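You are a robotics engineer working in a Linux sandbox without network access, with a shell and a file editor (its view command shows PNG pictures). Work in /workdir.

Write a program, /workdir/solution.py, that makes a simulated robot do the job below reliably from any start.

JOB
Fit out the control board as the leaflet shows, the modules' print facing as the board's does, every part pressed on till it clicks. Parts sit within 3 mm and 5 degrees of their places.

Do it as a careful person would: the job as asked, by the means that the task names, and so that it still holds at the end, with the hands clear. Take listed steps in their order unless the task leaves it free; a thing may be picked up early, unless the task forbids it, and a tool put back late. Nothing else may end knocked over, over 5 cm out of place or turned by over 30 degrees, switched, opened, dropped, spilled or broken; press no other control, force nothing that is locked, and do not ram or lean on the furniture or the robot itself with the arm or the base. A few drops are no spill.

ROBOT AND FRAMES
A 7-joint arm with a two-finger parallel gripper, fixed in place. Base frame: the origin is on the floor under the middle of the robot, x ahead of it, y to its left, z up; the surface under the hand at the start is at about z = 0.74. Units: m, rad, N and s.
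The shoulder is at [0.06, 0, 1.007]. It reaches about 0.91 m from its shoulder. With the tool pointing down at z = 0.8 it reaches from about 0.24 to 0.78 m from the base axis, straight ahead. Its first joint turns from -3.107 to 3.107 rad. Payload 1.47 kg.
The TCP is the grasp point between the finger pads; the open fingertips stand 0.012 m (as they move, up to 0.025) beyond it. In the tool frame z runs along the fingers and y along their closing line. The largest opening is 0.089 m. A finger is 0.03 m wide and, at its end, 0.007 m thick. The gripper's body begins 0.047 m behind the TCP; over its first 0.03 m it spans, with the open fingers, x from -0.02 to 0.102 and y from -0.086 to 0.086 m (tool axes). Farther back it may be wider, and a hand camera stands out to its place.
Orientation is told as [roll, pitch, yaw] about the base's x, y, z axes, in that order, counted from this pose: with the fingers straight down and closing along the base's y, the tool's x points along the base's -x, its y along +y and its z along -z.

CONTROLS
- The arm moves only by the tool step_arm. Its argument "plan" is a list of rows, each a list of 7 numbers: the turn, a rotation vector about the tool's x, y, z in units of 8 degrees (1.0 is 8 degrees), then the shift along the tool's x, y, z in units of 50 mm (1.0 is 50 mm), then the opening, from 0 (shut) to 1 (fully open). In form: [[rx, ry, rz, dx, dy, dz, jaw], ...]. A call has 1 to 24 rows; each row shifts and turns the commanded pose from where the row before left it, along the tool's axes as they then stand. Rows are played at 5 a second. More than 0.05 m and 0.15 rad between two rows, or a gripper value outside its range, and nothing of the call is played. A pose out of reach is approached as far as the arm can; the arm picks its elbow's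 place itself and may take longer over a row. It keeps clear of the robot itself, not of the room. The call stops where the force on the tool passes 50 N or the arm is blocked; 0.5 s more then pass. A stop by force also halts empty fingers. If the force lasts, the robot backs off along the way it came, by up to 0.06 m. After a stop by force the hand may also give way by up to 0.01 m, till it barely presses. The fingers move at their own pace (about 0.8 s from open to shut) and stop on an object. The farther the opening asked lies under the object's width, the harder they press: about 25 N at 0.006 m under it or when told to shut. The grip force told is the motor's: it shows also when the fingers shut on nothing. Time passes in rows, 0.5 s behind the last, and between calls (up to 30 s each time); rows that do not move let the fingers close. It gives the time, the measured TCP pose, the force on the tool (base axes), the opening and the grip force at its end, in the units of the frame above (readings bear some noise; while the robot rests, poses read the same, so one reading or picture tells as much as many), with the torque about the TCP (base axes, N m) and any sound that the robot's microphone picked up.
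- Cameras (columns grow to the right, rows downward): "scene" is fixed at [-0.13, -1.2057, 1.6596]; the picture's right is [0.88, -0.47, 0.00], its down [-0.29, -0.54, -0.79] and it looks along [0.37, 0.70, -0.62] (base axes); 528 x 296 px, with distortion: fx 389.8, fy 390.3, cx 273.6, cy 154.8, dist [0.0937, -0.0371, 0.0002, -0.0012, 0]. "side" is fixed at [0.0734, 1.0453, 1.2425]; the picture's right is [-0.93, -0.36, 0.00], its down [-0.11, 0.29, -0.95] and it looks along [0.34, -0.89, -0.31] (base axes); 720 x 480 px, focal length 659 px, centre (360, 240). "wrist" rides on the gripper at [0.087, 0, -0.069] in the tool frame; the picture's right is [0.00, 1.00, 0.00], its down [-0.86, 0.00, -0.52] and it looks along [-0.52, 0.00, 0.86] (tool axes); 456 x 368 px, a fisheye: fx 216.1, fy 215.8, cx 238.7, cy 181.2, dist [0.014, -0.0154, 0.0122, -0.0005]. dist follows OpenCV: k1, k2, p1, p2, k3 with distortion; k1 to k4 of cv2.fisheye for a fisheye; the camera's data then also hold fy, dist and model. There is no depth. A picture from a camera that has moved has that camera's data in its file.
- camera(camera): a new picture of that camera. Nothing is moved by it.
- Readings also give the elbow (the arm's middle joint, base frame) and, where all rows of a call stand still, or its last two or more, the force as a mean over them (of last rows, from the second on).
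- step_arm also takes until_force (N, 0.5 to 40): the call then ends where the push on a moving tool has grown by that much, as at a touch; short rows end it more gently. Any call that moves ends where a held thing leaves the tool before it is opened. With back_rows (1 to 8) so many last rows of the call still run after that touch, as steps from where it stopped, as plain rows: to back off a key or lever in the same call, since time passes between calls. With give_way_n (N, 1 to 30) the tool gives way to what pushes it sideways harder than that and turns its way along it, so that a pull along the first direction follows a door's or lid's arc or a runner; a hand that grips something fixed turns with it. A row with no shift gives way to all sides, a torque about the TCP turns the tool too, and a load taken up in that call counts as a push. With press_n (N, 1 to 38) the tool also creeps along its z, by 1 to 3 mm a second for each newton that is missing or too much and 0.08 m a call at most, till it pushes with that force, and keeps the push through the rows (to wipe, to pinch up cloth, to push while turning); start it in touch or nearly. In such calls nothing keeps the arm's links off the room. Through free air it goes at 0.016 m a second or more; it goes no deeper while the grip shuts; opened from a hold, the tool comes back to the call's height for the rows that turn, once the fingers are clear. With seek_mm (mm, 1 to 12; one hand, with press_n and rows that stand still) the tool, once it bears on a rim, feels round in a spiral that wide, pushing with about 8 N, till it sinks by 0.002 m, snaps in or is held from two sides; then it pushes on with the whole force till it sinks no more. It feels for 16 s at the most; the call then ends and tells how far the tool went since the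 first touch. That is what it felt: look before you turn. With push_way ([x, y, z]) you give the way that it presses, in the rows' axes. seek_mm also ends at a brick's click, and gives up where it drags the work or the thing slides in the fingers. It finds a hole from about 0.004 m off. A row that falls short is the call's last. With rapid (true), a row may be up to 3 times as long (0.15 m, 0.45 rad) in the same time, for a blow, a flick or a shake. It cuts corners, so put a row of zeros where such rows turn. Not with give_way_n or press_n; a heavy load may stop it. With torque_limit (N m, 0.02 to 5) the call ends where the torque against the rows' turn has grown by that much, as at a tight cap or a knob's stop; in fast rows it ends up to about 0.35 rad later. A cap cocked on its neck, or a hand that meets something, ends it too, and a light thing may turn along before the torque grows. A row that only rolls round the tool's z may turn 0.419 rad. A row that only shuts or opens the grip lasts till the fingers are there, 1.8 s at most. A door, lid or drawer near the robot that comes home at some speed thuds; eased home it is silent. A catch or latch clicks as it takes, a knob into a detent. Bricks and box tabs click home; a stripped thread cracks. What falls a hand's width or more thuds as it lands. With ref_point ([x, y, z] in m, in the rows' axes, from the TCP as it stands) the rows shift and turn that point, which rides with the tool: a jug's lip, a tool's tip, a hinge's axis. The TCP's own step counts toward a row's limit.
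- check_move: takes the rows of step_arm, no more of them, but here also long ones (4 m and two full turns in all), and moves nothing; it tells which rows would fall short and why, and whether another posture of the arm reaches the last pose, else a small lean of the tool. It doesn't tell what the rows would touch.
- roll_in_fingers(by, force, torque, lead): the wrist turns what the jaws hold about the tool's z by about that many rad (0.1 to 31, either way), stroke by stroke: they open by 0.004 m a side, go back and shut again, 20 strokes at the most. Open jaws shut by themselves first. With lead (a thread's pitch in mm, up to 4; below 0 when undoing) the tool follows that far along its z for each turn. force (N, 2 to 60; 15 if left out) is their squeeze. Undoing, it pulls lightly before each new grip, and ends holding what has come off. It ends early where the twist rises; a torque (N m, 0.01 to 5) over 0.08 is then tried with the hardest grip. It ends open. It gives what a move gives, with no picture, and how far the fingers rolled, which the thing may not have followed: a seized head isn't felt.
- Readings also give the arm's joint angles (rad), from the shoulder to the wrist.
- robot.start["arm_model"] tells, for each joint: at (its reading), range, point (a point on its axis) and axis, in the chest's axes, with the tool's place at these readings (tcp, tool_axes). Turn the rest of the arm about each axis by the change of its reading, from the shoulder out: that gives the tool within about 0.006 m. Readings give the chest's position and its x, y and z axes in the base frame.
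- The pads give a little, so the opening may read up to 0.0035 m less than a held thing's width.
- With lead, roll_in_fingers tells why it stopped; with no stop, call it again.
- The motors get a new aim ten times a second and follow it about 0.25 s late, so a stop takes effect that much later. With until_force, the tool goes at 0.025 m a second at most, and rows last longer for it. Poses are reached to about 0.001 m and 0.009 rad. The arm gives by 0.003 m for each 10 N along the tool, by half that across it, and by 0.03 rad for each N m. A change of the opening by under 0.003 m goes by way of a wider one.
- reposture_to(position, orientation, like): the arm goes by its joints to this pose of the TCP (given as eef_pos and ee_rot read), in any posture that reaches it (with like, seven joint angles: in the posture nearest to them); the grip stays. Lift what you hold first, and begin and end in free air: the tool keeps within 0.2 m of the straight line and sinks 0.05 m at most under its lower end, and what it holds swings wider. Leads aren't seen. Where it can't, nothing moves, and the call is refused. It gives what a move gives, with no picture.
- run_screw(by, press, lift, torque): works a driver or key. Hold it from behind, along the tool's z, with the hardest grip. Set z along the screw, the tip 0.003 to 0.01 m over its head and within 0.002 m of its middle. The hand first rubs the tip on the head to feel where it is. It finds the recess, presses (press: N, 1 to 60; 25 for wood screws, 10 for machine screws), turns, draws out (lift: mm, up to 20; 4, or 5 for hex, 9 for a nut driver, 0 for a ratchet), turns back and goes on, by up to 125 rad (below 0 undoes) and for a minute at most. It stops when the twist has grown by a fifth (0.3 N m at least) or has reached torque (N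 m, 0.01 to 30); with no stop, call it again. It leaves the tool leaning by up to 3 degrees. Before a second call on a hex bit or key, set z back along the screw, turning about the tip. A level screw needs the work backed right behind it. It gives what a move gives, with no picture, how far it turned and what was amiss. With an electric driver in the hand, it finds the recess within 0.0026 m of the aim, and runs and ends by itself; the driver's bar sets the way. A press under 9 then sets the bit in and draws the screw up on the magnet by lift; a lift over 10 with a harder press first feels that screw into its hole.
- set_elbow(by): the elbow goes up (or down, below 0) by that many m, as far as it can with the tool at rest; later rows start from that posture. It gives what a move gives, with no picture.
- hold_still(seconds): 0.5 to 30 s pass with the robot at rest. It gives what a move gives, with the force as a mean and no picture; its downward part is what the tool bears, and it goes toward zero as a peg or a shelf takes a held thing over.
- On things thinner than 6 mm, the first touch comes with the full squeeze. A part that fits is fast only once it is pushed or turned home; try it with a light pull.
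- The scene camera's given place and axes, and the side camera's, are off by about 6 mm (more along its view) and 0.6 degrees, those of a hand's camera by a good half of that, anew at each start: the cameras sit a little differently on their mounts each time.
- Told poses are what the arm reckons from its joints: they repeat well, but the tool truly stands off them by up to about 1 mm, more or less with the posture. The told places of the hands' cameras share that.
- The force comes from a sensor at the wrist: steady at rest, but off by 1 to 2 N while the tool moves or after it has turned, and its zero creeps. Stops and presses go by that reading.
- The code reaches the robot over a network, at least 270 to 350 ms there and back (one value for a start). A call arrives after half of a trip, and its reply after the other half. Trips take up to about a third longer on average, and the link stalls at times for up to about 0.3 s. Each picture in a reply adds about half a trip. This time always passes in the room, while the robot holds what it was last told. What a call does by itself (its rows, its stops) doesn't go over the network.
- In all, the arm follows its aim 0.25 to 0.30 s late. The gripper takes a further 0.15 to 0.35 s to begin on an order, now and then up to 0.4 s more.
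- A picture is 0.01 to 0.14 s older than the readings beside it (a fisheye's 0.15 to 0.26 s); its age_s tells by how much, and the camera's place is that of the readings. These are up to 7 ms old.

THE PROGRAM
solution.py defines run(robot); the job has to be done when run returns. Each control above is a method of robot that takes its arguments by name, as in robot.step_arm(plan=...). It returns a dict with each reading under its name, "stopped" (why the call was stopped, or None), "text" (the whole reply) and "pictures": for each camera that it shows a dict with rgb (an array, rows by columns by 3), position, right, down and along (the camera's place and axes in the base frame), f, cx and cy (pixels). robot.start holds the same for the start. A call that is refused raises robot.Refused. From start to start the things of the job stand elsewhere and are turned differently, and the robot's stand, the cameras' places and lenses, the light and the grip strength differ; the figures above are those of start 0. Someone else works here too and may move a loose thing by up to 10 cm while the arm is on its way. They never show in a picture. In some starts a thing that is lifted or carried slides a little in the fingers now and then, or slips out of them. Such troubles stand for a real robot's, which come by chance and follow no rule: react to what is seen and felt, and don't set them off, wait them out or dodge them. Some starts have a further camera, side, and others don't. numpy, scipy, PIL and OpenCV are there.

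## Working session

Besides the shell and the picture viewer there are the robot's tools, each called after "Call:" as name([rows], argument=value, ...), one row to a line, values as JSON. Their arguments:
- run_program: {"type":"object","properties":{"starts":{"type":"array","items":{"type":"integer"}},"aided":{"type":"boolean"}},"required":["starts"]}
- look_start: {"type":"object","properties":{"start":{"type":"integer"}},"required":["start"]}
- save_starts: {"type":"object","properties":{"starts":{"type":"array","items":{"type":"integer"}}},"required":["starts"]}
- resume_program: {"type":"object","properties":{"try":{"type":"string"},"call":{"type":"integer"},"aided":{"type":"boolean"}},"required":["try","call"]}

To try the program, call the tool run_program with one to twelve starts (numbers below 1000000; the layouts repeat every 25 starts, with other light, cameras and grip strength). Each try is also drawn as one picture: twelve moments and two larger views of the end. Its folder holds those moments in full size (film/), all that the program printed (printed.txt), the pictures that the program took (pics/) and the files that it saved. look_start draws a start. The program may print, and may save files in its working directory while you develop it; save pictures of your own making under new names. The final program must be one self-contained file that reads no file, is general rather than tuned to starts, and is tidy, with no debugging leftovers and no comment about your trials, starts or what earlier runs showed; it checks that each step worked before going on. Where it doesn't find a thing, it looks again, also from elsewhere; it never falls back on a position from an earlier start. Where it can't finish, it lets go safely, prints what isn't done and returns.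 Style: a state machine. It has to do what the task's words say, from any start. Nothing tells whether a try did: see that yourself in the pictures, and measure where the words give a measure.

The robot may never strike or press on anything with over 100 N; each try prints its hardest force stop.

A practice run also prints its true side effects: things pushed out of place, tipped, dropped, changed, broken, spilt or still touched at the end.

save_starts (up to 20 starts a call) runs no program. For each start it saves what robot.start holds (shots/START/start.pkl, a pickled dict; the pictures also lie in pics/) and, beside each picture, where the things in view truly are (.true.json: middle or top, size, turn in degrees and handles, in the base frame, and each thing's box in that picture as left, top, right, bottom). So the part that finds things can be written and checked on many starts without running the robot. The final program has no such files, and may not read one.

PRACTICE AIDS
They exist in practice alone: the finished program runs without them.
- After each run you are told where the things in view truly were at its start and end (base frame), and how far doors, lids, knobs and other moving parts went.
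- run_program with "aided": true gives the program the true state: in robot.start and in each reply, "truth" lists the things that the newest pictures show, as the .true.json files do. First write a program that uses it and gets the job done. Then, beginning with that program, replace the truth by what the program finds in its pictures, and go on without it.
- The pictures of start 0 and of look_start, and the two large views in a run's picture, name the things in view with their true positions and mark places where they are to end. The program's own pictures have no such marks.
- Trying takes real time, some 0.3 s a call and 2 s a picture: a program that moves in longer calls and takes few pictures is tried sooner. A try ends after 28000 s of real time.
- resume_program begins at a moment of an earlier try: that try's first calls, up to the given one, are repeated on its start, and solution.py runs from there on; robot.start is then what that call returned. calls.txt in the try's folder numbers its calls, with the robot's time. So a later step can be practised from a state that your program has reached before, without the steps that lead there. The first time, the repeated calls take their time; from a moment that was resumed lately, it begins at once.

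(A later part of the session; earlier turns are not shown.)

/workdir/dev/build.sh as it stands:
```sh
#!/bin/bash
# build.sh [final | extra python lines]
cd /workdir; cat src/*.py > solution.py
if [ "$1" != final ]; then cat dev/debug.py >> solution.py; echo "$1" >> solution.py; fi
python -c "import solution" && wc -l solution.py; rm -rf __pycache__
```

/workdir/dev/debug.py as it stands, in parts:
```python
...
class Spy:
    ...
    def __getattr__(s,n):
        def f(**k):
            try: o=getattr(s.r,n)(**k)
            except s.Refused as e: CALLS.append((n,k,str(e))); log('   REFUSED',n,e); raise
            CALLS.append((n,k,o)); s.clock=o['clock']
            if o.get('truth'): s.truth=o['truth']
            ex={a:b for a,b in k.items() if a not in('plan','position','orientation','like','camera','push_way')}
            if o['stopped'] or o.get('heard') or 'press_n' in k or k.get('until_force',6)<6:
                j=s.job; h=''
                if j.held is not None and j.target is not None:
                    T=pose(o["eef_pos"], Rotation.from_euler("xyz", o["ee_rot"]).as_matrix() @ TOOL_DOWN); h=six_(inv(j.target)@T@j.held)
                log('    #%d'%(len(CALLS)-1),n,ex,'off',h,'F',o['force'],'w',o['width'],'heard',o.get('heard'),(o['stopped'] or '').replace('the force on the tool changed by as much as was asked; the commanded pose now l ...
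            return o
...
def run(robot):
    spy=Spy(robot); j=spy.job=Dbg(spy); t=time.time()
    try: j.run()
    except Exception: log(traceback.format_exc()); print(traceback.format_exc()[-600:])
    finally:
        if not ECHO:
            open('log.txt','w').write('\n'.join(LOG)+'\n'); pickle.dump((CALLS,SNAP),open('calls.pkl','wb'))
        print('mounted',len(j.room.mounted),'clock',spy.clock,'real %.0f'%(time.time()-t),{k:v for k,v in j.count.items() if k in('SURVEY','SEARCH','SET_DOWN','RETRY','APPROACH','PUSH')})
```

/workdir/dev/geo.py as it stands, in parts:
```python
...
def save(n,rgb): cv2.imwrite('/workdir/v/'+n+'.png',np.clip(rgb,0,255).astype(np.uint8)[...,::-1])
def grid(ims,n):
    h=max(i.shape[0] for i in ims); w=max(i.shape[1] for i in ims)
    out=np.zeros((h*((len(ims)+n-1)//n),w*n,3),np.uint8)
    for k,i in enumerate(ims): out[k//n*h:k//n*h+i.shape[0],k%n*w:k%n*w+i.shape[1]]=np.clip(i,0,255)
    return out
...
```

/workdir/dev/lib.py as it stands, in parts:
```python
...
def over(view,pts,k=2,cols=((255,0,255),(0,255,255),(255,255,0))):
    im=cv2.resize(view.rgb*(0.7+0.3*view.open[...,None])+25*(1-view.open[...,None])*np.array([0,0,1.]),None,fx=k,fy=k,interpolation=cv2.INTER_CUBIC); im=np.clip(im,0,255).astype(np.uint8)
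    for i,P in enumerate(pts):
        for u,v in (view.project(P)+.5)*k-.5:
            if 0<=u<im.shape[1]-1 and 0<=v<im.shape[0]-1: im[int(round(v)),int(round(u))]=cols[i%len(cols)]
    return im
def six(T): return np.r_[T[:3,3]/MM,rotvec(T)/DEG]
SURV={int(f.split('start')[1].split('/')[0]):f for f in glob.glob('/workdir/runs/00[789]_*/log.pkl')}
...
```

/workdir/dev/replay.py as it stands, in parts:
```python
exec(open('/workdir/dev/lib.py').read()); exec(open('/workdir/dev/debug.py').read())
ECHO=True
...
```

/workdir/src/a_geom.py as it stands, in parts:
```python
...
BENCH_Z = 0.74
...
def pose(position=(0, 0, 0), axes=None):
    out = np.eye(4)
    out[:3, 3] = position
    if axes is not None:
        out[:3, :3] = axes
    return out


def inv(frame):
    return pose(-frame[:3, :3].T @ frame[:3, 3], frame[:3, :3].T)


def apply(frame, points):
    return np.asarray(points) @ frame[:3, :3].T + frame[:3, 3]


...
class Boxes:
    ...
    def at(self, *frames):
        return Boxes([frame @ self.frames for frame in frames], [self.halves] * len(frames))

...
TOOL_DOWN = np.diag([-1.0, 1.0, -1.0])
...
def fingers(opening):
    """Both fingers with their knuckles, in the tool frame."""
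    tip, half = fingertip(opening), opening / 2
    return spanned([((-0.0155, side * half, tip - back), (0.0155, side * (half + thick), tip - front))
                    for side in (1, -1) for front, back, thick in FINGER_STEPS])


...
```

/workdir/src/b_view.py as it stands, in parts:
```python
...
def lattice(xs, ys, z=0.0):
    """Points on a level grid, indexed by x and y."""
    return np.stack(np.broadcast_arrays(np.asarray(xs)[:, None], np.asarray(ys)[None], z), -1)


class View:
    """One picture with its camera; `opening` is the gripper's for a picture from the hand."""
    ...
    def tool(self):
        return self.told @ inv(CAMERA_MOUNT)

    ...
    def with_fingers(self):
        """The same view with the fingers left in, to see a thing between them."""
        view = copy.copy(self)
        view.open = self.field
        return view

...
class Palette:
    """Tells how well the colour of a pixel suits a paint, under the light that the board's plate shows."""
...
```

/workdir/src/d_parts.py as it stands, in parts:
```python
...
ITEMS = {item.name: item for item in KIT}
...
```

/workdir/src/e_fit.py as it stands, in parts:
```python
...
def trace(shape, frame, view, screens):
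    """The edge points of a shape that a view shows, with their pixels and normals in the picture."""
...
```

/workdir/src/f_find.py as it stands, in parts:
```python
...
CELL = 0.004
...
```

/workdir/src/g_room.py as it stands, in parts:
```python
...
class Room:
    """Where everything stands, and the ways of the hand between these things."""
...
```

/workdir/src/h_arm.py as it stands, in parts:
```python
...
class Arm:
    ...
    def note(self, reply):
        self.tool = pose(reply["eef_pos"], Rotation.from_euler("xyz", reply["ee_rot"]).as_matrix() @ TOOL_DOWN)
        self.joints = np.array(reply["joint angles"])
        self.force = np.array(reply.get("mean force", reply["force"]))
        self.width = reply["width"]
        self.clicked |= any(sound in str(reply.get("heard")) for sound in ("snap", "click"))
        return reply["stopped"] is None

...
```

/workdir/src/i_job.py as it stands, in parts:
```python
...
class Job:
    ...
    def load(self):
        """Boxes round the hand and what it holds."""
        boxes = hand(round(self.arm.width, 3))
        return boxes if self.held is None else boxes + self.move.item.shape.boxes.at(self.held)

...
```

Call:
run_program(starts=[17,1,10,14], aided=true)

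```text
start 17: the program ran to its end; ended at 5 s after 3 calls; force stops 0; side effects: none; picture: runs/010_start17/film.png
truly, at the start (base frame, m): circuit breaker middle [0.423, 0.2, 0.775], turned -174.0 degrees; power supply middle [0.532, -0.345, 0.776], turned -3.0 degrees; logic controller middle [0.296, -0.355, 0.771], turned -65.0 degrees; input module middle [0.525, -0.515, 0.769], turned 167.0 degrees; output module middle [0.62, -0.353, 0.769], turned 157.0 degrees; terminal block middle [0.334, 0.081, 0.762], turned 109.0 degrees; terminal block middle [0.464, -0.35, 0.762], turned 61.0 degrees; terminal block middle [0.314, -0.094, 0.762], turned -150.0 degrees; fuse base middle [0.717, 0.194, 0.756], turned 158.0 degrees; relay base middle [0.418, 0.039, 0.754], turned 126.0 degrees; relay base middle [0.484, 0.264, 0.754], turned 99.0 degrees; button board middle [0.434, -0.523, 0.76], turned -158.0 degrees; terminal plug middle [0.668, 0.13, 0.752], turned -126.0 degrees; terminal plug middle [0.469, 0.134, 0.752], turned 106.0 degrees; memory module middle [0.31, 0.176, 0.755], turned -153.0 degrees; relay middle [0.488, 0.084, 0.76], turned 103.0 degrees
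truly, at the end (base frame, m): circuit breaker middle [0.423, 0.2, 0.775], turned -174.0 degrees; power supply middle [0.532, -0.345, 0.776], turned -3.0 degrees; logic controller middle [0.296, -0.355, 0.771], turned -65.0 degrees; input module middle [0.525, -0.515, 0.769], turned 167.0 degrees; output module middle [0.62, -0.353, 0.769], turned 157.0 degrees; terminal block middle [0.334, 0.081, 0.762], turned 109.0 degrees; terminal block middle [0.464, -0.35, 0.762], turned 61.0 degrees; terminal block middle [0.314, -0.094, 0.762], turned -150.0 degrees; fuse base middle [0.717, 0.194, 0.756], turned 158.0 degrees; relay base middle [0.418, 0.039, 0.754], turned 126.0 degrees; relay base middle [0.484, 0.264, 0.754], turned 99.0 degrees; button board middle [0.434, -0.523, 0.76], turned -158.0 degrees; terminal plug middle [0.668, 0.13, 0.752], turned -126.0 degrees; terminal plug middle [0.469, 0.134, 0.752], turned 106.0 degrees; memory module middle [0.31, 0.176, 0.755], turned -153.0 degrees; relay middle [0.488, 0.084, 0.76], turned 103.0 degrees

           ~~~~~~~~~~~~~~^^^^^^^^^^^^^^^^^^^^^^^^^^^^^^^^^^^^^^^^^^^^^^^^^^^^^^^^^^^^^^^^^^^^^^^^^^^^^^^^^^^^
                          for x, y, turn in BOARD_EYES)
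                          ^^^^^^^^^^^^^^^^^^^^^^^^^^^^^
  File "solution.py", line 1221, in look_from
    return [self.arm.look() for tool in tools if self.travel(tool)]
            ~~~~~~~~~~~~~^^
  File "solution.py", line 1114, in look
    reply = self.robot.camera(camera="wrist")
  File "solution.py", line 1543, in f
    CALLS.append((n,k,o)); s.clock=o['clock']
                                   ~^^^^^^^^^
KeyError: 'clock'

mounted 0 clock 4.3 real 6 {}

start 1: the program ran to its end; ended at 3 s after 2 calls; force stops 0; side effects: none; picture: runs/010_start1/film.png
truly, at the start (base frame, m): circuit breaker middle [0.512, 0.661, 0.775], turned 95.0 degrees; power supply middle [0.769, 0.158, 0.776], turned 40.0 degrees; logic controller middle [0.741, -0.194, 0.771], turned 132.0 degrees; input module middle [0.658, -0.164, 0.769], turned 133.0 degrees; output module middle [0.361, 0.117, 0.769], turned -99.0 degrees; terminal block middle [0.53, 0.387, 0.762], turned 27.0 degrees; terminal block middle [0.653, 0.005, 0.762], turned -32.0 degrees; terminal block middle [0.469, 0.038, 0.762], turned -71.0 degrees; fuse base middle [0.453, 0.519, 0.756], turned -144.0 degrees; relay base middle [0.293, 0.324, 0.754], turned -154.0 degrees; relay base middle [0.36, 0.273, 0.754], turned 119.0 degrees; button board middle [0.556, -0.088, 0.76], turned -43.0 degrees; terminal plug middle [0.23, 0.455, 0.752], turned -101.0 degrees; terminal plug middle [0.722, 0.196, 0.752], turned 21.0 degrees; memory module middle [0.094, 0.445, 0.755], turned 24.0 degrees; relay middle [0.207, 0.649, 0.76], turned 2.0 degrees
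truly, at the end (base frame, m): circuit breaker middle [0.512, 0.661, 0.775], turned 95.0 degrees; power supply middle [0.769, 0.158, 0.776], turned 40.0 degrees; logic controller middle [0.741, -0.194, 0.771], turned 132.0 degrees; input module middle [0.658, -0.164, 0.769], turned 133.0 degrees; output module middle [0.361, 0.117, 0.769], turned -99.0 degrees; terminal block middle [0.53, 0.387, 0.762], turned 27.0 degrees; terminal block middle [0.653, 0.005, 0.762], turned -32.0 degrees; terminal block middle [0.469, 0.038, 0.762], turned -71.0 degrees; fuse base middle [0.453, 0.519, 0.756], turned -144.0 degrees; relay base middle [0.293, 0.324, 0.754], turned -154.0 degrees; relay base middle [0.36, 0.273, 0.754], turned 119.0 degrees; button board middle [0.556, -0.088, 0.76], turned -43.0 degrees; terminal plug middle [0.23, 0.455, 0.752], turned -101.0 degrees; terminal plug middle [0.722, 0.196, 0.752], turned 21.0 degrees; memory module middle [0.094, 0.445, 0.755], turned 24.0 degrees; relay middle [0.207, 0.649, 0.76], turned 2.0 degrees

           ~~~~~~~~~~~~~~^^^^^^^^^^^^^^^^^^^^^^^^^^^^^^^^^^^^^^^^^^^^^^^^^^^^^^^^^^^^^^^^^^^^^^^^^^^^^^^^^^^^
                          for x, y, turn in BOARD_EYES)
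                          ^^^^^^^^^^^^^^^^^^^^^^^^^^^^^
  File "solution.py", line 1221, in look_from
    return [self.arm.look() for tool in tools if self.travel(tool)]
            ~~~~~~~~~~~~~^^
  File "solution.py", line 1114, in look
    reply = self.robot.camera(camera="wrist")
  File "solution.py", line 1543, in f
    CALLS.append((n,k,o)); s.clock=o['clock']
                                   ~^^^^^^^^^
KeyError: 'clock'

mounted 0 clock 2.0 real 4 {}

start 10: the program ran to its end; ended at 3 s after 2 calls; force stops 0; side effects: none; picture: runs/010_start10/film.png
truly, at the start (base frame, m): circuit breaker middle [0.41, 0.408, 0.775], turned 28.0 degrees; power supply middle [0.333, -0.197, 0.776], turned -97.0 degrees; logic controller middle [0.497, -0.329, 0.771], turned -21.0 degrees; input module middle [0.421, -0.152, 0.769], turned 138.0 degrees; output module middle [0.71, -0.174, 0.769], turned 15.0 degrees; terminal block middle [0.625, 0.152, 0.762], turned 178.0 degrees; terminal block middle [0.618, -0.151, 0.762], turned 146.0 degrees; terminal block middle [0.315, 0.213, 0.762], turned 49.0 degrees; fuse base middle [0.376, 0.286, 0.756], turned -143.0 degrees; relay base middle [0.334, 0.549, 0.754], turned -15.0 degrees; relay base middle [0.502, 0.633, 0.754], turned 151.0 degrees; button board middle [0.313, -0.039, 0.76], turned 179.0 degrees; terminal plug middle [0.475, 0.419, 0.752], turned -47.0 degrees; terminal plug middle [0.498, 0.335, 0.752], turned 3.0 degrees; memory module middle [0.434, 0.482, 0.755], turned -178.0 degrees; relay middle [0.699, 0.473, 0.76], turned -40.0 degrees
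truly, at the end (base frame, m): circuit breaker middle [0.41, 0.408, 0.775], turned 28.0 degrees; power supply middle [0.333, -0.197, 0.776], turned -97.0 degrees; logic controller middle [0.497, -0.329, 0.771], turned -21.0 degrees; input module middle [0.421, -0.152, 0.769], turned 138.0 degrees; output module middle [0.71, -0.174, 0.769], turned 15.0 degrees; terminal block middle [0.625, 0.152, 0.762], turned 178.0 degrees; terminal block middle [0.618, -0.151, 0.762], turned 146.0 degrees; terminal block middle [0.315, 0.213, 0.762], turned 49.0 degrees; fuse base middle [0.376, 0.286, 0.756], turned -143.0 degrees; relay base middle [0.334, 0.549, 0.754], turned -15.0 degrees; relay base middle [0.502, 0.633, 0.754], turned 151.0 degrees; button board middle [0.313, -0.039, 0.76], turned 179.0 degrees; terminal plug middle [0.475, 0.419, 0.752], turned -47.0 degrees; terminal plug middle [0.498, 0.335, 0.752], turned 3.0 degrees; memory module middle [0.434, 0.482, 0.755], turned -178.0 degrees; relay middle [0.699, 0.473, 0.76], turned -40.0 degrees

           ~~~~~~~~~~~~~~^^^^^^^^^^^^^^^^^^^^^^^^^^^^^^^^^^^^^^^^^^^^^^^^^^^^^^^^^^^^^^^^^^^^^^^^^^^^^^^^^^^^
                          for x, y, turn in BOARD_EYES)
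                          ^^^^^^^^^^^^^^^^^^^^^^^^^^^^^
  File "solution.py", line 1221, in look_from
    return [self.arm.look() for tool in tools if self.travel(tool)]
            ~~~~~~~~~~~~~^^
  File "solution.py", line 1114, in look
    reply = self.robot.camera(camera="wrist")
  File "solution.py", line 1543, in f
    CALLS.append((n,k,o)); s.clock=o['clock']
                                   ~^^^^^^^^^
KeyError: 'clock'

mounted 0 clock 2.1 real 4 {}

start 14: the program ran to its end; ended at 4 s after 2 calls; force stops 0; side effects: none; picture: runs/010_start14/film.png
truly, at the start (base frame, m): circuit breaker middle [0.242, 0.315, 0.775], turned -102.0 degrees; power supply middle [0.582, 0.427, 0.776], turned 21.0 degrees; logic controller middle [0.711, -0.132, 0.771], turned -72.0 degrees; input module middle [0.81, 0.006, 0.769], turned 100.0 degrees; output module middle [0.595, -0.038, 0.769], turned -130.0 degrees; terminal block middle [0.255, 0.422, 0.762], turned 117.0 degrees; terminal block middle [0.546, 0.045, 0.762], turned -154.0 degrees; terminal block middle [0.308, 0.383, 0.762], turned 151.0 degrees; fuse base middle [0.476, 0.643, 0.756], turned -84.0 degrees; relay base middle [0.122, 0.466, 0.754], turned -8.0 degrees; relay base middle [0.335, 0.24, 0.754], turned -42.0 degrees; button board middle [0.73, 0.09, 0.76], turned -122.0 degrees; terminal plug middle [0.14, 0.551, 0.752], turned -137.0 degrees; terminal plug middle [0.486, 0.442, 0.752], turned -44.0 degrees; memory module middle [0.325, 0.673, 0.755], turned 1.0 degrees; relay middle [0.421, 0.431, 0.76], turned 28.0 degrees
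truly, at the end (base frame, m): circuit breaker middle [0.242, 0.315, 0.775], turned -102.0 degrees; power supply middle [0.582, 0.427, 0.776], turned 21.0 degrees; logic controller middle [0.711, -0.132, 0.771], turned -72.0 degrees; input module middle [0.81, 0.006, 0.769], turned 100.0 degrees; output module middle [0.595, -0.038, 0.769], turned -130.0 degrees; terminal block middle [0.255, 0.422, 0.762], turned 117.0 degrees; terminal block middle [0.546, 0.045, 0.762], turned -154.0 degrees; terminal block middle [0.308, 0.383, 0.762], turned 151.0 degrees; fuse base middle [0.476, 0.643, 0.756], turned -84.0 degrees; relay base middle [0.122, 0.466, 0.754], turned -8.0 degrees; relay base middle [0.335, 0.24, 0.754], turned -42.0 degrees; button board middle [0.73, 0.09, 0.76], turned -122.0 degrees; terminal plug middle [0.14, 0.551, 0.752], turned -137.0 degrees; terminal plug middle [0.486, 0.442, 0.752], turned -44.0 degrees; memory module middle [0.325, 0.673, 0.755], turned 1.0 degrees; relay middle [0.421, 0.431, 0.76], turned 28.0 degrees

           ~~~~~~~~~~~~~~^^^^^^^^^^^^^^^^^^^^^^^^^^^^^^^^^^^^^^^^^^^^^^^^^^^^^^^^^^^^^^^^^^^^^^^^^^^^^^^^^^^^
                          for x, y, turn in BOARD_EYES)
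                          ^^^^^^^^^^^^^^^^^^^^^^^^^^^^^
  File "solution.py", line 1221, in look_from
    return [self.arm.look() for tool in tools if self.travel(tool)]
            ~~~~~~~~~~~~~^^
  File "solution.py", line 1114, in look
    reply = self.robot.camera(camera="wrist")
  File "solution.py", line 1543, in f
    CALLS.append((n,k,o)); s.clock=o['clock']
                                   ~^^^^^^^^^
KeyError: 'clock'

mounted 0 clock 2.9 real 4 {}
```

```bash
cd /workdir; python - <<'E'
import pickle
C,_=pickle.load(open('runs/010_start1/calls.pkl','rb')); print(C[-1][2].keys(), C[-2][2].keys())
p='/workdir/src/h_arm.py'; s=open(p).read()
s=s.replace('''        reply = self.robot.camera(camera="wrist")
        self.note(reply)
        view = View(reply["pictures"]["wrist"], self.width, self.correction)
''','''        view = View(self.robot.camera(camera="wrist")["pictures"]["wrist"], self.width, self.correction)
''')
open(p,'w').write(s)
p='/workdir/dev/debug.py'; s=open(p).read()
s=s.replace("s.clock=o['clock']","s.clock=o.get('clock',s.clock)").replace("if o['stopped'] or o.get","if o.get('stopped') or o.get").replace("print(traceback.format_exc()[-600:])","print(traceback.format_exc()[-300:])")
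open(p,'w').write(s)
E
dev/build.sh "LIMIT=900"; wc -l src/*
```

```text
dict_keys(['stopped', 'text', 'taken', 'truth', 'pictures']) dict_keys(['stopped', 'text', 'clock', 'eef_pos', 'ee_rot', 'force', 'wrist_torque', 'width', 'grasp_force', 'joint angles', 'elbow', 'chest position', 'chest axes', 'truth', 'pictures'])
1605 solution.py
  247 src/a_geom.py
  161 src/b_view.py
   77 src/c_shape.py
   71 src/d_parts.py
  116 src/e_fit.py
  199 src/f_find.py
  213 src/g_room.py
   76 src/h_arm.py
  365 src/i_job.py
 1525 total
```

Call:
run_program(starts=[17], aided=true)

```text
start 17: the program ran to its end; ended at 755 s after 317 calls; force stops 0; side effects: none; picture: runs/011_start17/film.png
truly, at the start (base frame, m): circuit breaker middle [0.423, 0.2, 0.775], turned -174.0 degrees; power supply middle [0.532, -0.345, 0.776], turned -3.0 degrees; logic controller middle [0.296, -0.355, 0.771], turned -65.0 degrees; input module middle [0.525, -0.515, 0.769], turned 167.0 degrees; output module middle [0.62, -0.353, 0.769], turned 157.0 degrees; terminal block middle [0.334, 0.081, 0.762], turned 109.0 degrees; terminal block middle [0.464, -0.35, 0.762], turned 61.0 degrees; terminal block middle [0.314, -0.094, 0.762], turned -150.0 degrees; fuse base middle [0.717, 0.194, 0.756], turned 158.0 degrees; relay base middle [0.418, 0.039, 0.754], turned 126.0 degrees; relay base middle [0.484, 0.264, 0.754], turned 99.0 degrees; button board middle [0.434, -0.523, 0.76], turned -158.0 degrees; terminal plug middle [0.668, 0.13, 0.752], turned -126.0 degrees; terminal plug middle [0.469, 0.134, 0.752], turned 106.0 degrees; memory module middle [0.31, 0.176, 0.755], turned -153.0 degrees; relay middle [0.488, 0.084, 0.76], turned 103.0 degrees
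truly, at the end (base frame, m): circuit breaker middle [0.506, -0.046, 0.789], turned -90.0 degrees; power supply middle [0.505, -0.094, 0.791], turned -90.0 degrees; logic controller middle [0.506, -0.161, 0.786], turned -90.0 degrees; input module middle [0.506, -0.219, 0.783], turned -90.0 degrees; output module middle [0.506, -0.257, 0.783], turned -90.0 degrees; terminal block middle [0.394, -0.033, 0.776], turned -91.0 degrees; terminal block middle [0.394, -0.058, 0.776], turned -91.0 degrees; terminal block middle [0.394, -0.086, 0.777], turned -90.0 degrees; fuse base middle [0.394, -0.111, 0.776], turned 90.0 degrees; relay base middle [0.418, 0.039, 0.754], turned 126.0 degrees; relay base middle [0.484, 0.264, 0.754], turned 99.0 degrees; button board middle [0.434, -0.523, 0.76], turned -158.0 degrees; terminal plug middle [0.668, 0.13, 0.752], turned -126.0 degrees; terminal plug middle [0.469, 0.134, 0.752], turned 106.0 degrees; memory module middle [0.31, 0.176, 0.755], turned -153.0 degrees; relay middle [0.488, 0.084, 0.76], turned 103.0 degrees
Not done: the fuse base is not mounted; the arm had no free way.
Not done: the black relay base is not mounted; the arm had no free way.
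Not done: the cream relay base is not mounted; the arm had no free way.
Not done: the button board is not mounted; the arm had no free way.
Not done: the input plug is not mounted; the arm had no free way.
Not done: the output plug is not mounted; the arm had no free way.
Not done: the memory module is not mounted; the arm had no free way.
Not done: the relay K1 is not mounted; the arm had no free way.
Not done: the relay K2 is not mounted; the arm had no free way.
Not done: the fuse is not mounted; the arm had no free way.
mounted 8 clock 755.1 real 1002 {'SURVEY': 1, 'APPROACH': 15, 'RETRY': 7, 'SET_DOWN': 4, 'SEARCH': 2}
```

```bash
cd /workdir; cut -c1-330 runs/011_start17/log.txt | sed 's/  */ /g' | head -150
```

```text
#0 0s FIND_BOARD 
#7 12s SURVEY 
 board [ 450.6 -150.1 740. -0. -0. -90. ] C [-1.1 0.9 -0.4 -0.3 -0. -0.3] missing [] cpu 14
#23 35s APPROACH circuit breaker MOUNT w50 o66 lean0 at [423.4 200.5 774.8]
 #25 part True 0.57 [-0.5 0.2 0. 0. 0. 0.3] TRUE d[0.9 0.3 0.4] yaw0 tilt0
 #27 part True 0.46 [-0.1 -0.1 0. 0. 0. 0. ] TRUE d[1. 0.3 0.4] yaw-0 tilt0
 grasp w 0.05 28.0 CARRY
 #32 hold 0.57 [ 0.3 0.4 0.1 0.1 -0.1 -0.1] TRUE d[ 0.4 -0.7 0.1] yaw-0 tilt0
 seat [-0.1 0.4 0. 0.2] part [ 0.6 0.8 101.3 -0. 0. -0.1]
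 #34 hold 0.61 [-0. -0. 0. 0. -0. -0.] TRUE d[ 0.1 -0.9 0.1] yaw-0 tilt0
 seat [-0.1 0.1 0. -0. ] part [-0.1 0.2 19.3 -0.1 0. 0.1]
 #36 step_arm {'until_force': 5.0} off [ 0.4 -0.5 6.3 0.3 -0.2 -0. ] F [0.6, -0.1, -2.3] w 0.05 heard None stopped in row 5: touch
 #37 step_arm {'press_n': 10, 'seek_mm': 4} off [-0.2 -0.4 1.7 0.3 -0.3 -0. ] F [-0.2, -0.3, -0.1] w 0.05 heard snap stopped in row 6: it sank and bears again, or is held from two sides; the commanded pose is now the measured one
#40 90s APPROACH power supply MOUNT w50 o66 lean0 at [ 532.7 -345.4 797.2]
 #42 part True 0.71 [-0.6 0.6 0. 0. 0. 0.1] TRUE d[-0.1 -0.2 0.5] yaw-0 tilt0
 #44 part True 0.59 [ 0.6 0.2 0. 0. 0. -0.4] TRUE d[-0.7 -0.4 0.5] yaw0 tilt0
 grasp w 0.05 27.4 CARRY
 #49 hold 0.57 [-0.6 0.3 -0.1 -0.1 0.2 -0. ] TRUE d[ 0.1 -0.8 -0.5] yaw0 tilt0
 seat [-0.3 -0. 0. 0. ] part [ 0.1 1.3 101. 0. 0.1 -0.1]
 #51 hold 0.49 [-4.5 0.3 5.3 0. 21. -0. ] TRUE d[-4.9 -0.9 -9.3] yaw0 tilt0
 seat [-0.1 -0.1 0. -0. ] part [-5.8 -0.6 24.7 0. 21. -0. ]
#51 120s RETRY 
#53 126s SET_DOWN 
 #54 hold 0.74 [ 7.2 -0.4 -6.9 -0.1 -20.5 0.1] TRUE d[ 0.5 0.9 -1.1] yaw0 tilt21
 #56 hold 0.70 [-0.1 0.2 -0. 0.1 0. -0. ] TRUE d[-0.2 0.4 -0.2] yaw0 tilt1
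 #57 step_arm {'until_force': 3.0} off [-0.1 0.8 1.3 0.1 -0.1 -0. ] F [0.2, 0.1, -2.4] w 0.05 heard None stopped in row 9: touch
#59 138s APPROACH power supply MOUNT w50 o66 lean0 at [ 300. -500. 797.2]
 #61 part True 0.81 [0.1 0. 0. 0. 0. 0.1] TRUE d[-0.1 -0. 0.5] yaw-1 tilt0
 #63 part True 0.77 [0.8 0.3 0. 0. 0. 0.1] TRUE d[-0.9 -0.3 0.5] yaw-1 tilt0
 grasp w 0.05 28.3 CARRY
 #68 hold 0.57 [-1.3 0.3 0.3 -0.1 0.1 0. ] TRUE d[-0.2 -0.7 0.3] yaw0 tilt0
 seat [-0.6 -0.2 0. 0. ] part [ -1.3 1.3 101.2 -0.1 0.1 -0.1]
 #70 hold 0.51 [ 0.1 -0. 0. -0. -0. 0. ] TRUE d[-0.5 -1.1 -0.6] yaw0 tilt0
 seat [ 0.1 -0. -0. -0. ] part [ 0.4 -0.5 20. -0.1 0.1 -0. ]
 #72 step_arm {'until_force': 5.0} off [-0.4 -0.4 6.4 0.1 -0.1 0.1] F [0.7, -0.2, -2.9] w 0.05 heard None stopped in row 5: touch
 #73 step_arm {'press_n': 10, 'seek_mm': 4} off [-1. -0.3 1.7 0.7 -0.7 0. ] F [0.7, -0.3, -3.2] w 0.05 heard snap stopped in row 6: it sank and bears again, or is held from two sides; the commanded pose is now the measured one
#76 177s APPROACH logic controller MOUNT w50 o66 lean0 at [ 296.5 -355.6 787.1]
 #78 part True 0.90 [ 0.1 0.5 0. 0. 0. -0.3] TRUE d[-0.9 -0.7 0.5] yaw-0 tilt0
 #80 part True 0.81 [-0.5 -0.2 0. 0. 0. 0.1] TRUE d[-0.4 -0.5 0.5] yaw-0 tilt0
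 grasp w 0.05 27.3 CARRY
 #85 hold 0.41 [-0.7 -0.4 0.3 -0.1 -0.2 -0.4] TRUE d[0.4 0.2 0.1] yaw0 tilt0
 seat [ 0.4 -0.3 -0. -0.1] part [ -1.8 0.5 101.4 0.1 -0.2 -0.1]
 #87 hold 0.43 [ 0.2 -0. 0.3 0. -0. -0.1] TRUE d[ 0.6 -0.4 -0. ] yaw0 tilt0
 seat [ 0.1 -0.6 -0. -0.1] part [ 0.4 0.5 19.5 0.1 -0.2 -0.3]
 #89 step_arm {'until_force': 5.0} off [ 0.5 -0.3 6.3 -0.1 -0. -0.2] F [1.0, -0.1, -2.5] w 0.05 heard None stopped in row 6: touch
 #90 step_arm {'press_n': 10, 'seek_mm': 4} off [ 0.4 -0.4 2. -0.1 -0.9 -0.2] F [1.3, -0.2, -2.8] w 0.05 heard snap stopped in row 6: it sank and bears again, or is held from two sides; the commanded pose is now the measured one
#93 217s APPROACH input module MOUNT w50 o66 lean0 at [ 525.4 -515.3 783.2]
 #95 part True 0.78 [-0.4 0.2 0. 0. 0. -0.1] TRUE d[ 0.8 -0.4 0.5] yaw0 tilt0
 #97 part True 0.73 [0.4 0. 0. 0. 0. 0.2] TRUE d[ 0.4 -0.4 0.5] yaw0 tilt0
 grasp w 0.05 28.0 CARRY
 #102 hold 0.75 [-0.3 0.3 0.2 -0.1 -0.1 0.1] TRUE d[ 0.4 -1. -0.5] yaw-0 tilt0
 seat [-0. -0.2 0. -0.1] part [ -0.3 1.5 101.9 -0.1 -0.2 0.1]
 #104 hold 0.44 [ 0.2 -0. 0. -0. -0.2 0. ] TRUE d[ 0. -1.2 -0.5] yaw0 tilt0
 seat [-0.3 -0. 0. -0. ] part [ 0.2 -0.3 19. 0.1 -0. -0. ]
 #106 step_arm {'until_force': 5.0} off [ 0.5 -0.4 6.4 0.1 0. -0.2] F [0.5, -0.4, -0.2] w 0.05 heard None stopped in row 5: touch
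 #107 step_arm {'press_n': 10, 'seek_mm': 4} off [ 0.3 -0.4 1.4 -0.8 -0.4 -0.2] F [-0.1, 0.2, 0.4] w 0.05 heard snap stopped in row 6: it sank and bears again, or is held from two sides; the commanded pose is now the measured one
#110 258s APPROACH output module MOUNT w50 o66 lean0 at [ 620.7 -352.6 783.2]
 #112 part True 0.84 [ 0.6 0.6 0. 0. 0. -0.7] TRUE d[-0. 0. 0.5] yaw1 tilt0
 #114 part True 0.72 [-0.1 -0.2 0. 0. 0. 0.7] TRUE d[0. 0.2 0.5] yaw0 tilt0
 #117 step_arm {} off [ 95.5 114.2 100.7 -0.3 -0.3 -113.2] F [0.2, 0.0, -0.2] w 0.0 heard None stopped in row 10: the held thing left the tool; the commanded pose is now the measured one
 grasp w 0.0 21.4 CARRY
 LOSE output module [ 620.8 -352.5 854.8]
#119 278s SEARCH 
 anywhere output module 0.83 (array([ 636. , -324.9, 765. ]), 'up', array([0., 1., 0.]))
#125 285s APPROACH output module REGRIP t1 w30 o46 lean0 at [ 665.1 -313.6 778.2]
 #127 part True 0.77 [-0.1 0. -0.2 0. -0. 0. ] TRUE d[-0.1 0. -0.5] yaw-0 tilt90
 #129 part True 0.58 [0.2 0. 0.3 0. 0.1 0. ] TRUE d[-0.3 0. -0.8] yaw-0 tilt90
 grasp w 0.03 28.5 CARRY
#133 310s SET_DOWN 
 #134 hold 0.53 [ 0.3 -0.5 0.8 -0.2 0.1 -0.1] TRUE d[-0. -0.1 0.7] yaw-0 tilt90
 #136 hold 0.52 [ 0.1 -0.1 0.1 -0. 0. -0. ] TRUE d[-0.4 -0. 0.5] yaw0 tilt90
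 #137 step_arm {'until_force': 3.0} off [ 0.3 0.9 -1. -0.1 -0.3 -0.3] F [-0.2, 0.0, -0.1] w 0.03 heard None stopped in row 10: touch
#139 323s APPROACH output module REGRIP t1 w30 o46 lean60 at [ 347.4 -383.2 779. ]
 #141 part True 0.83 [-0.4 0. 0.4 0. 0.2 0. ] TRUE d[ 0.3 0. -0.4] yaw-0 tilt90
 #143 part True 0.83 [-0. 0. 0.1 0. 0.2 0. ] TRUE d[ 0.3 0. -0.4] yaw-0 tilt90
 grasp w 0.03 28.0 CARRY
#148 344s SET_DOWN 
 #149 hold 0.79 [ 0.3 0.3 0.1 -0. -0.1 -0. ] TRUE d[ 0. -1.6 -0.6] yaw0 tilt0
 #151 hold 0.70 [ 0.1 1.4 -5.5 2.2 0. -0. ] TRUE d[-0. -1.4 -0.9] yaw0 tilt3
 #152 step_arm {'until_force': 3.0} off [ 0.3 0.8 1.8 2.2 0. -0.2] F [-0.4, 0.1, 0.0] w 0.03 heard None stopped in row 3: touch
#154 356s APPROACH output module MOUNT w50 o66 lean0 at [ 360. -400. 783.2]
 #156 part True 0.80 [-1. 1.1 0. 0. 0. -0.3] TRUE d[ 1. -1.1 0.5] yaw0 tilt0
 #158 part True 0.71 [0.6 0.1 0. 0. 0. 0.1] TRUE d[ 0.4 -1.2 0.5] yaw0 tilt0
 grasp w 0.05 27.6 CARRY
 #163 hold 0.73 [-0.2 0.3 0.2 -0.1 -0.1 0. ] TRUE d[ 0.1 -0.8 -0.5] yaw-0 tilt0
 seat [-0.6 -0.1 0. -0.1] part [ 2.5 0.2 100.9 -0.2 -0.1 0.1]
 #165 hold 0.41 [ 0.1 0. 0.1 -0. -0.1 0. ] TRUE d[ 0.2 -0.7 0.2] yaw-0 tilt0
 seat [-0.2 -0.3 0. -0.1] part [-2. 1.2 20.2 -0.2 -0.2 0.1]
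 #167 step_arm {'until_force': 5.0} off [ 0.2 -0.2 6.2 0.5 -0. 0.1] F [0.8, -0.4, 0.0] w 0.05 heard None stopped in row 5: touch
 #168 step_arm {'press_n': 10, 'seek_mm': 4} off [-0.3 -0.1 1. 0.3 -0.3 0.1] F [0.5, -0.3, 0.2] w 0.05 heard snap stopped in row 6: it sank and bears again, or is held from two sides; the commanded pose is now the measured one
#171 398s APPROACH red terminal MOUNT w50 o66 lean0 at [334.7 81.4 770.6]
 #173 part True 0.72 [-0.1 -0.2 0. 0. 0. -0. ] TRUE d[-0. 1. 0.5] yaw-1 tilt0
 #175 part True 0.85 [0.6 0.3 0. 0. 0. 0.2] TRUE d[-0.6 0.7 0.5] yaw-1 tilt0
 grasp w 0.05 27.1 CARRY
 #180 hold 0.69 [ 0.1 0.5 0.1 -0.1 0.2 -0. ] TRUE d[-1.5 -0.9 0.5] yaw-1 tilt0
 seat [-0.4 0.5 0. -0. ] part [ 0.7 0.8 101. -0. 0.3 -0.3]
 #182 hold 0.69 [-0.4 -0. 0.1 -0.1 0.2 -0. ] TRUE d[-0.5 -0.7 0.4] yaw-0 tilt0
 seat [-0.3 0.7 0. -0.1] part [-0.3 -0.5 20.1 0.1 0.3 0.2]
 #184 step_arm {'until_force': 5.0} off [ 0.5 -0.6 7.2 -0.3 -0.2 0.1] F [0.2, -0.6, 0.1] w 0.05 heard None stopped in row 4: touch
 #185 step_arm {'press_n': 10} off [ 0.6 -0.7 5.1 -0.3 -0.2 0.1] F [-5.1, -1.7, 10.4] w 0.05 heard None 
#185 431s RETRY 
 #189 hold 0.60 [ 0.3 0.1 0. 0.1 -0.1 0. ] TRUE d[ 1.4 -0.5 -0.2] yaw180 tilt0
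 seat [ 0. 0. -0. -0.1] part [ -0.4 0.8 100.7 -0.1 -0. 0.2]
 #191 hold 0.68 [ 0.1 -0. 0. 0. -0.1 -0. ] TRUE d[1.4 0.1 0.3] yaw179 tilt0
 seat [-0.3 -0.2 0. -0. ] part [-0.1 0.6 20.2 0.2 -0.4 -0.3]
 #193 step_arm {'until_force': 5.0} off [ 0.3 -1.1 6.6 0.1 0.5 0.1] F [-0.6, 0.2, -0.5] w 0.05 heard None stopped in row 4: touch
 #194 step_arm {'press_n': 10, 'seek_mm': 4} off [ 0.8 -1.1 5.5 1. 0.8 -1.5] F [0.0, 5.0, 7.9] w 0.05 heard None 
 #195 step_arm {'press_n': 10} off [ 0.9 -1. 5.5 1. 0.6 -1.5] F [-2.2, 3.6, 11.1] w 0.05 heard None 
#195 467s RETRY 
 #199 hold 0.69 [ 0.1 -0. 0.1 -0. 0.2 -0. ] TRUE d[-0. -0.9 -0.4] yaw-1 tilt0
 seat [-0.1 0.2 0. -0. ] part [ -0.1 0. 100.9 -0.1 0.5 -0.3]
 #201 hold 0.71 [-0.1 -0. 0.1 -0. 0.2 -0. ] TRUE d[-0.4 -1. 0.2] yaw-0 tilt0
 seat [-0.4 0.6 0. -0. ] part [ 0.7 -0.3 20.3 -0.1 -0.1 0.2]
 #202 step_arm {'until_force': 6.0} off [ 0.3 -0.8 10. -0.1 -0.1 0.1] F [-0.1, 0.3, -0.5] w 0.05 heard None stopped in row 1: touch
 #203 step_arm {'until_force': 5.0} off [ 0.4 -0.6 8.2 -0.1 -0.1 0.1] F [-0.5, -1.1, 0.3] w 0.05 heard None stopped in row 3: touch
 #204 step_arm {'press_n': 10, 'seek_mm': 4} off [ 0. -0.8 4.2 0.6 -0.3 -0.4] F [-0.2, -0.4, 0.4] w 0.05 heard None stopped in row 6: it sank and bears again, or is held from two sides; the commanded pose is now the measured one
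 #205 step_arm {'press_n': 10} off [ 0.3 -0.7 2.2 0.7 -0.3 -0.4] F [-3.9, -0.2, 10.0] w 0.05 heard None 
 #206 step_arm {'press_n': 16} off [ 0.4 -0.7 0.7 0.5 -0.1 -0.4] F [-6.1, -0.3, 15.9] w 0.05 heard snap 
#209 498s APPROACH blue terminal MOUNT w50 o66 lean0 at [ 464.5 -350.2 770.6]
 #211 part True 0.76 [ 0.1 0.1 0. 0. 0. -0. ] TRUE d[-0.1 0.5 0.5] yaw0 tilt0
 #213 part True 0.77 [0.5 0.4 0. 0. 0. 0.2] TRUE d[-0.6 0.1 0.5] yaw-0 tilt0
 grasp w 0.05 27.4 CARRY
 #218 hold 0.72 [ 1.2 0.4 0.1 -0.1 -0.1 0. ] TRUE d[-0.1 -1.2 -0.1] yaw-0 tilt0
 seat [-0.2 0.2 0. -0. ] part [ 1.2 0.3 100.5 -0.3 0.1 0. ]
 #220 hold 0.49 [-0.1 -0. 0.1 -0.1 -0.2 -0. ] TRUE d[-0.2 -1.3 -0.1] yaw0 tilt0
 seat [-0.2 0.6 0. -0.1] part [ 0.4 0. 20.6 -0.2 -0.4 -0. ]
 #222 step_arm {'until_force': 5.0} off [ 0.8 -0.8 6.7 0.1 0.1 -0. ] F [-0.5, -0.4, 0.3] w 0.05 heard None stopped in row 4: touch
 #223 step_arm {'press_n': 10} off [ 0.6 -0.7 4.9 0.1 -0.1 -0.2] F [-5.8, -1.0, 10.0] w 0.05 heard None 
#223 531s RETRY 
 #227 hold 0.57 [-0.3 -0. 0.2 0. -0.1 0. ] TRUE d[ 1.4 -0.3 0.7] yaw180 tilt0
 seat [ 0.1 -0. -0. -0.1] part [ -1.6 0.8 100.8 0.1 -0. 0.2]
 #229 hold 0.64 [ 0.1 0. 0.1 0. -0.1 0. ] TRUE d[1.3 0.3 0. ] yaw-180 tilt0
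 seat [-0.3 -0.3 0. -0. ] part [ 0.9 0.4 19.5 -0. -0.1 -0.3]
 #231 step_arm {'until_force': 5.0} off [ 0.1 -0.7 9. 0. -0. 0.1] F [-0.2, 0.7, -0.2] w 0.05 heard None stopped in row 2: touch
 #232 step_arm {'press_n': 10, 'seek_mm': 4} off [ 0.5 -0.8 5.8 0.4 0.5 -1.1] F [-0.3, 1.1, 0.4] w 0.05 heard None stopped in row 6: it sank and bears again, or is held from two sides; the commanded pose is now the measured one
 #233 step_arm {'press_n': 10} off [ 0.5 -0.7 5.7 0.4 0.5 -1. ] F [-4.3, 1.1, 10.2] w 0.05 heard None 
#233 556s RETRY 
 #237 hold 0.74 [-0. -0.1 0. 0. 0.2 -0. ] TRUE d[-0.8 -0.8 -0.1] yaw0 tilt0
 seat [-0.3 0.3 0. -0. ] part [ 0. -0. 100.5 0.1 0.1 -0. ]
 #239 hold 0.46 [-0. -0. 0. -0. 0.1 -0. ] TRUE d[-0.9 -1.2 0.1] yaw0 tilt0
 seat [-0.2 0.7 0. -0.1] part [-0.1 -1. 20.4 0.1 0.3 -0. ]
 #241 step_arm {'until_force': 5.0} off [ 0.2 -0.9 7.1 -0.2 -0.2 -0.1] F [0.0, -0.9, 0.5] w 0.05 heard None stopped in row 4: touch
 #242 step_arm {'press_n': 10, 'seek_mm': 4} off [-0. -0.9 1.1 0.9 -0.7 -1.3] F [0.1, -0.3, -0.2] w 0.05 heard snap stopped in row 6: it sank and bears again, or is held from two sides; the commanded pose is now the measured one
#245 587s APPROACH yellow terminal REGRIP t0 w50 o66 lean0 at [316.7 -92.6 776.6]
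 #247 part True 0.70 [ 0. 0. 0. 0. 0. -0.8] TRUE d[-0.1 0.2 0.5] yaw180 tilt0
 #249 part True 0.49 [ 0.6 0.5 0. 0. 0. -0.9] TRUE d[-0.7 -0.3 0.5] yaw-179 tilt0
 grasp w 0.05 27.5 CARRY
#253 611s SET_DOWN 
 #254 hold 0.65 [ 0.2 0.3 -0. -0.3 0.1 0.1] TRUE d[-0. 0.6 0.4] yaw180 tilt0
 #256 hold 0.58 [-0. -0. -0. -0.1 0.1 0.1] TRUE d[0.2 0.7 0.4] yaw180 tilt0
```

```bash
cd /workdir; cut -c1-400 runs/011_start17/log.txt | sed 's/  */ /g' | tail -n +168; python - <<'E'
import pickle
C,_=pickle.load(open('runs/011_start17/calls.pkl','rb'))
for i in (37,194,204,232): print(i,[ (k,v) for k,v in C[i][2].items() if k not in C[0][2] and k!='truth'],C[i][2]['clock']-C[i-1][2]['clock'], C[i][2]['text'][-420:],'\n')
E
```

```text
 seat [-0.2 0.7 0. -0.1] part [ 0.3 -0.5 19.9 -0. -0.1 -0.2]
 #288 step_arm {'until_force': 5.0} off [-0.3 -1.1 7.6 -0.3 0.1 -0.2] F [0.1, 0.1, 0.4] w 0.05 heard None stopped in row 4: touch
 #289 step_arm {'press_n': 10} off [-0.5 -1.1 6.8 -0.1 -0.1 0.2] F [-4.2, 2.3, 9.1] w 0.05 heard None 
#289 686s RETRY 
 #293 hold 0.43 [-0.1 -0. -0.2 0. 0.1 -0. ] TRUE d[ 0.6 -0.1 0. ] yaw-0 tilt1
 seat [ 0.3 -0.2 -0. -0.1] part [ -1. 1.7 100.5 0. 0.1 0.2]
 #295 hold 0.58 [-0.1 -0. -0.1 -0. 0. -0. ] TRUE d[ 0.7 0.2 -0.5] yaw0 tilt1
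 seat [-0.3 -0.2 0. -0. ] part [ 0.4 -0.6 20. -0. 0.2 -0.3]
 #297 step_arm {'until_force': 5.0} off [ 0.7 -0.7 6.8 -0.2 -0.2 0.2] F [0.2, -0.1, -0.5] w 0.05 heard None stopped in row 5: touch
 #298 step_arm {'press_n': 10, 'seek_mm': 4} off [ 0.2 -0.7 2.2 0.3 0.8 -0.2] F [0.1, -0.3, 0.2] w 0.05 heard snap stopped in row 6: it sank and bears again, or is held from two sides; the commanded pose is now the measured one
#301 716s APPROACH fuse base MOUNT w50 o66 lean0 at [718.1 193.8 770.6]
 #303 part True 0.83 [-0.7 0.2 0. 0. 0. 0.3] TRUE d[-0.4 -0.4 0.5] yaw180 tilt0
 #305 part True 0.63 [0.6 0.4 0. 0. 0. 0.1] TRUE d[-1. -0.9 0.5] yaw180 tilt0
 grasp w 0.05 27.8 CARRY
 #310 hold 0.65 [ 0.9 0.4 0.5 -0. 0.1 0. ] TRUE d[-0.9 -1.3 0.8] yaw180 tilt1
 seat [-0.4 0.4 0. -0. ] part [ 1.2 0.3 101.7 0.2 0.1 0.3]
 #312 hold 0.26 [-6.4 -0. 13. -0. 4.2 0. ] TRUE d[ 5.3 -0.5 -12.2] yaw-180 tilt0
 seat [-0.2 0.6 0. -0.1] part [-6.4 -0.7 33.1 -0. 4.3 -0.2]
#312 742s RETRY 
#313 744s FINISH 
 #314 step_arm {'until_force': 3.0} off F [0.3, -0.2, -1.5] w 0.05 heard None stopped in row 5: touch
 LOSE fuse base [ 394.5 -105.6 772.7]
37 [('mean force', [-0.77, -0.13, 5.99]), ("joints allow a turn about the tool's z of", [5.411, -1.396]), ('the tool went since the first touch', [-0.0002, 0.0007, -0.0043]), ('heard', 'snap'), ('stopped in row 6', 'it sank and bears again, or is held from two sides; the commanded pose is now the measured one')] 8.100000000000009 .237, -0.237, 2.33, 0.093, 0.578, -1.74]
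elbow: [0.179, 0.004, 1.28]
joints allow a turn about the tool's z of: [5.411, -1.396]
the tool went since the first touch: [-0.0002, 0.0007, -0.0043]
chest position: [0.0001, 0.0001, 1.007]
chest axes: [[1.0, 0.0, 0.0], [0.0, 1.0, 0.0], [0.0, 0.0, 1.0]]
heard: snap
stopped in row 6: it sank and bears again, or is held from two sides; the commanded pose is now the measured one 

194 [('mean force', [-0.05, 0.15, 7.57]), ("joints allow a turn about the tool's z of", [1.571, -4.538]), ('the tool went since the first touch', [-0.0007, -0.0006, -0.0005])] 17.5 -0.05, 0.15, 7.57]
wrist_torque: [0.18, -0.05, -0.08]
width: 0.05
grasp_force: 27.8
joint angles: [-0.136, -0.079, 0.03, 2.738, 0.056, 0.473, 1.438]
elbow: [0.089, -0.0021, 1.3029]
joints allow a turn about the tool's z of: [1.571, -4.538]
the tool went since the first touch: [-0.0007, -0.0006, -0.0005]
chest position: [-0.0, 0.0002, 1.007]
chest axes: [[1.0, 0.0, 0.0001], [0.0, 1.0, -0.0001], [-0.0001, 0.0001, 1.0]] 

204 [('mean force', [-1.07, -0.82, 7.1]), ("joints allow a turn about the tool's z of", [4.712, -1.396]), ('the tool went since the first touch', [-0.0005, 0.0002, -0.0025]), ('stopped in row 6', 'it sank and bears again, or is held from two sides; the commanded pose is now the measured one')] 6.699999999999989 056, -0.077, -0.04, 2.744, -0.051, 0.459, -1.614]
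elbow: [0.0899, -0.004, 1.303]
joints allow a turn about the tool's z of: [4.712, -1.396]
the tool went since the first touch: [-0.0005, 0.0002, -0.0025]
chest position: [0.0001, 0.0001, 1.007]
chest axes: [[1.0, 0.0, 0.0], [0.0, 1.0, 0.0], [0.0, 0.0, 1.0]]
stopped in row 6: it sank and bears again, or is held from two sides; the commanded pose is now the measured one 

232 [('mean force', [-2.61, 0.66, 7.29]), ("joints allow a turn about the tool's z of", [1.571, -4.363]), ('the tool went since the first touch', [-0.0004, -0.0007, -0.0004]), ('stopped in row 6', 'it sank and bears again, or is held from two sides; the commanded pose is now the measured one')] 7.300000000000068 .197, -0.065, 0.016, 2.716, 0.016, 0.487, 1.395]
elbow: [0.093, -0.0061, 1.303]
joints allow a turn about the tool's z of: [1.571, -4.363]
the tool went since the first touch: [-0.0004, -0.0007, -0.0004]
chest position: [0.0001, 0.0001, 1.007]
chest axes: [[1.0, 0.0, 0.0], [0.0, 1.0, 0.0], [0.0, 0.0, 1.0]]
stopped in row 6: it sank and bears again, or is held from two sides; the commanded pose is now the measured one 
```

```bash
cd /workdir/dev; export OMP_NUM_THREADS=1; cat >> lib.py <<'E'
class Run:
    def __init__(s,name):
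        s.name=name; s.C,s.S=pickle.load(open(glob.glob('/workdir/runs/%s/calls.pkl'%name)[0],'rb'))
    def snap(s,i): return s.S[max(k for k in s.S if k<i)]
    def after(s,i): return s.S[min([k for k in s.S if k>=i] or [max(s.S)])]
    def width(s,i): return next(s.C[k][2]['width'] for k in range(i,-1,-1) if isinstance(s.C[k][2],dict) and 'width' in s.C[k][2])
    def view(s,i): return View(s.C[i][2]['pictures']['wrist'],s.width(i),s.S[max(s.S)]['C'])
    def pics(s): return [i for i,c in enumerate(s.C) if c[0]=='camera' and c[1]['camera']=='wrist']
    @cached_property
    def pal(s): return Palette(*s.S[max(s.S)]['pal'])
    def room(s,i):
        d=s.snap(i); r=Room(); r.board,r.strip,r.leaflet=d['board'],d['strip'],d['leaflet']; r.loose={ITEMS[k]:v for k,v in d['loose'].items()}; r.mounted=[ITEMS[k] for k in d['mounted']]
        r.bare=apply(r.board,lattice(np.arange(-.55,.55,.02),np.arange(-.14,.3,.02))).reshape(-1,3)
        r.floor=lattice(np.arange(-0.3, 1.1, CELL), np.arange(-1.0, 1.0, CELL), BENCH_Z); q=apply(inv(r.board),r.floor); r.floor[(abs(q[...,0])>.68)|(q[...,1]<-.24)]=np.nan
        return r
E
cat > t4.py <<'E'
exec(open('/workdir/dev/lib.py').read())
M=[]
for st in range(25):
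    S=pickle.load(open(f'../shots/{st}/start.pkl','rb')); T=pose(S["eef_pos"], Rotation.from_euler("xyz", S["ee_rot"]).as_matrix() @ TOOL_DOWN)
    L=pickle.load(open(SURV[st],'rb'))
    M.append(np.mean([six(inv(e['T'])@View(e['pic']).tool) for e in L],0))
print(np.mean(M,0),np.std(M,0))
r=Run('011_start17'); ims=[]
for i in (49,51,85,104,149,151,180,220,293,310,312,165):
    v=r.view(i); d=r.snap(i); sh=ITEMS[d['move'][0]].shape; F=v.tool@d['held']
    ims.append(over(v,[trace(sh,F,v.with_fingers(),fingers(d['move'][3]+.002).at(v.tool))[0]],2)[280:700,260:700])
save('a',grid(ims,4))
E
python t4.py
```

```text
[-0.72 -0.04  0.24 -0.01  0.   -0.02] [0.31 0.33 0.17 0.04 0.04 0.06]
```

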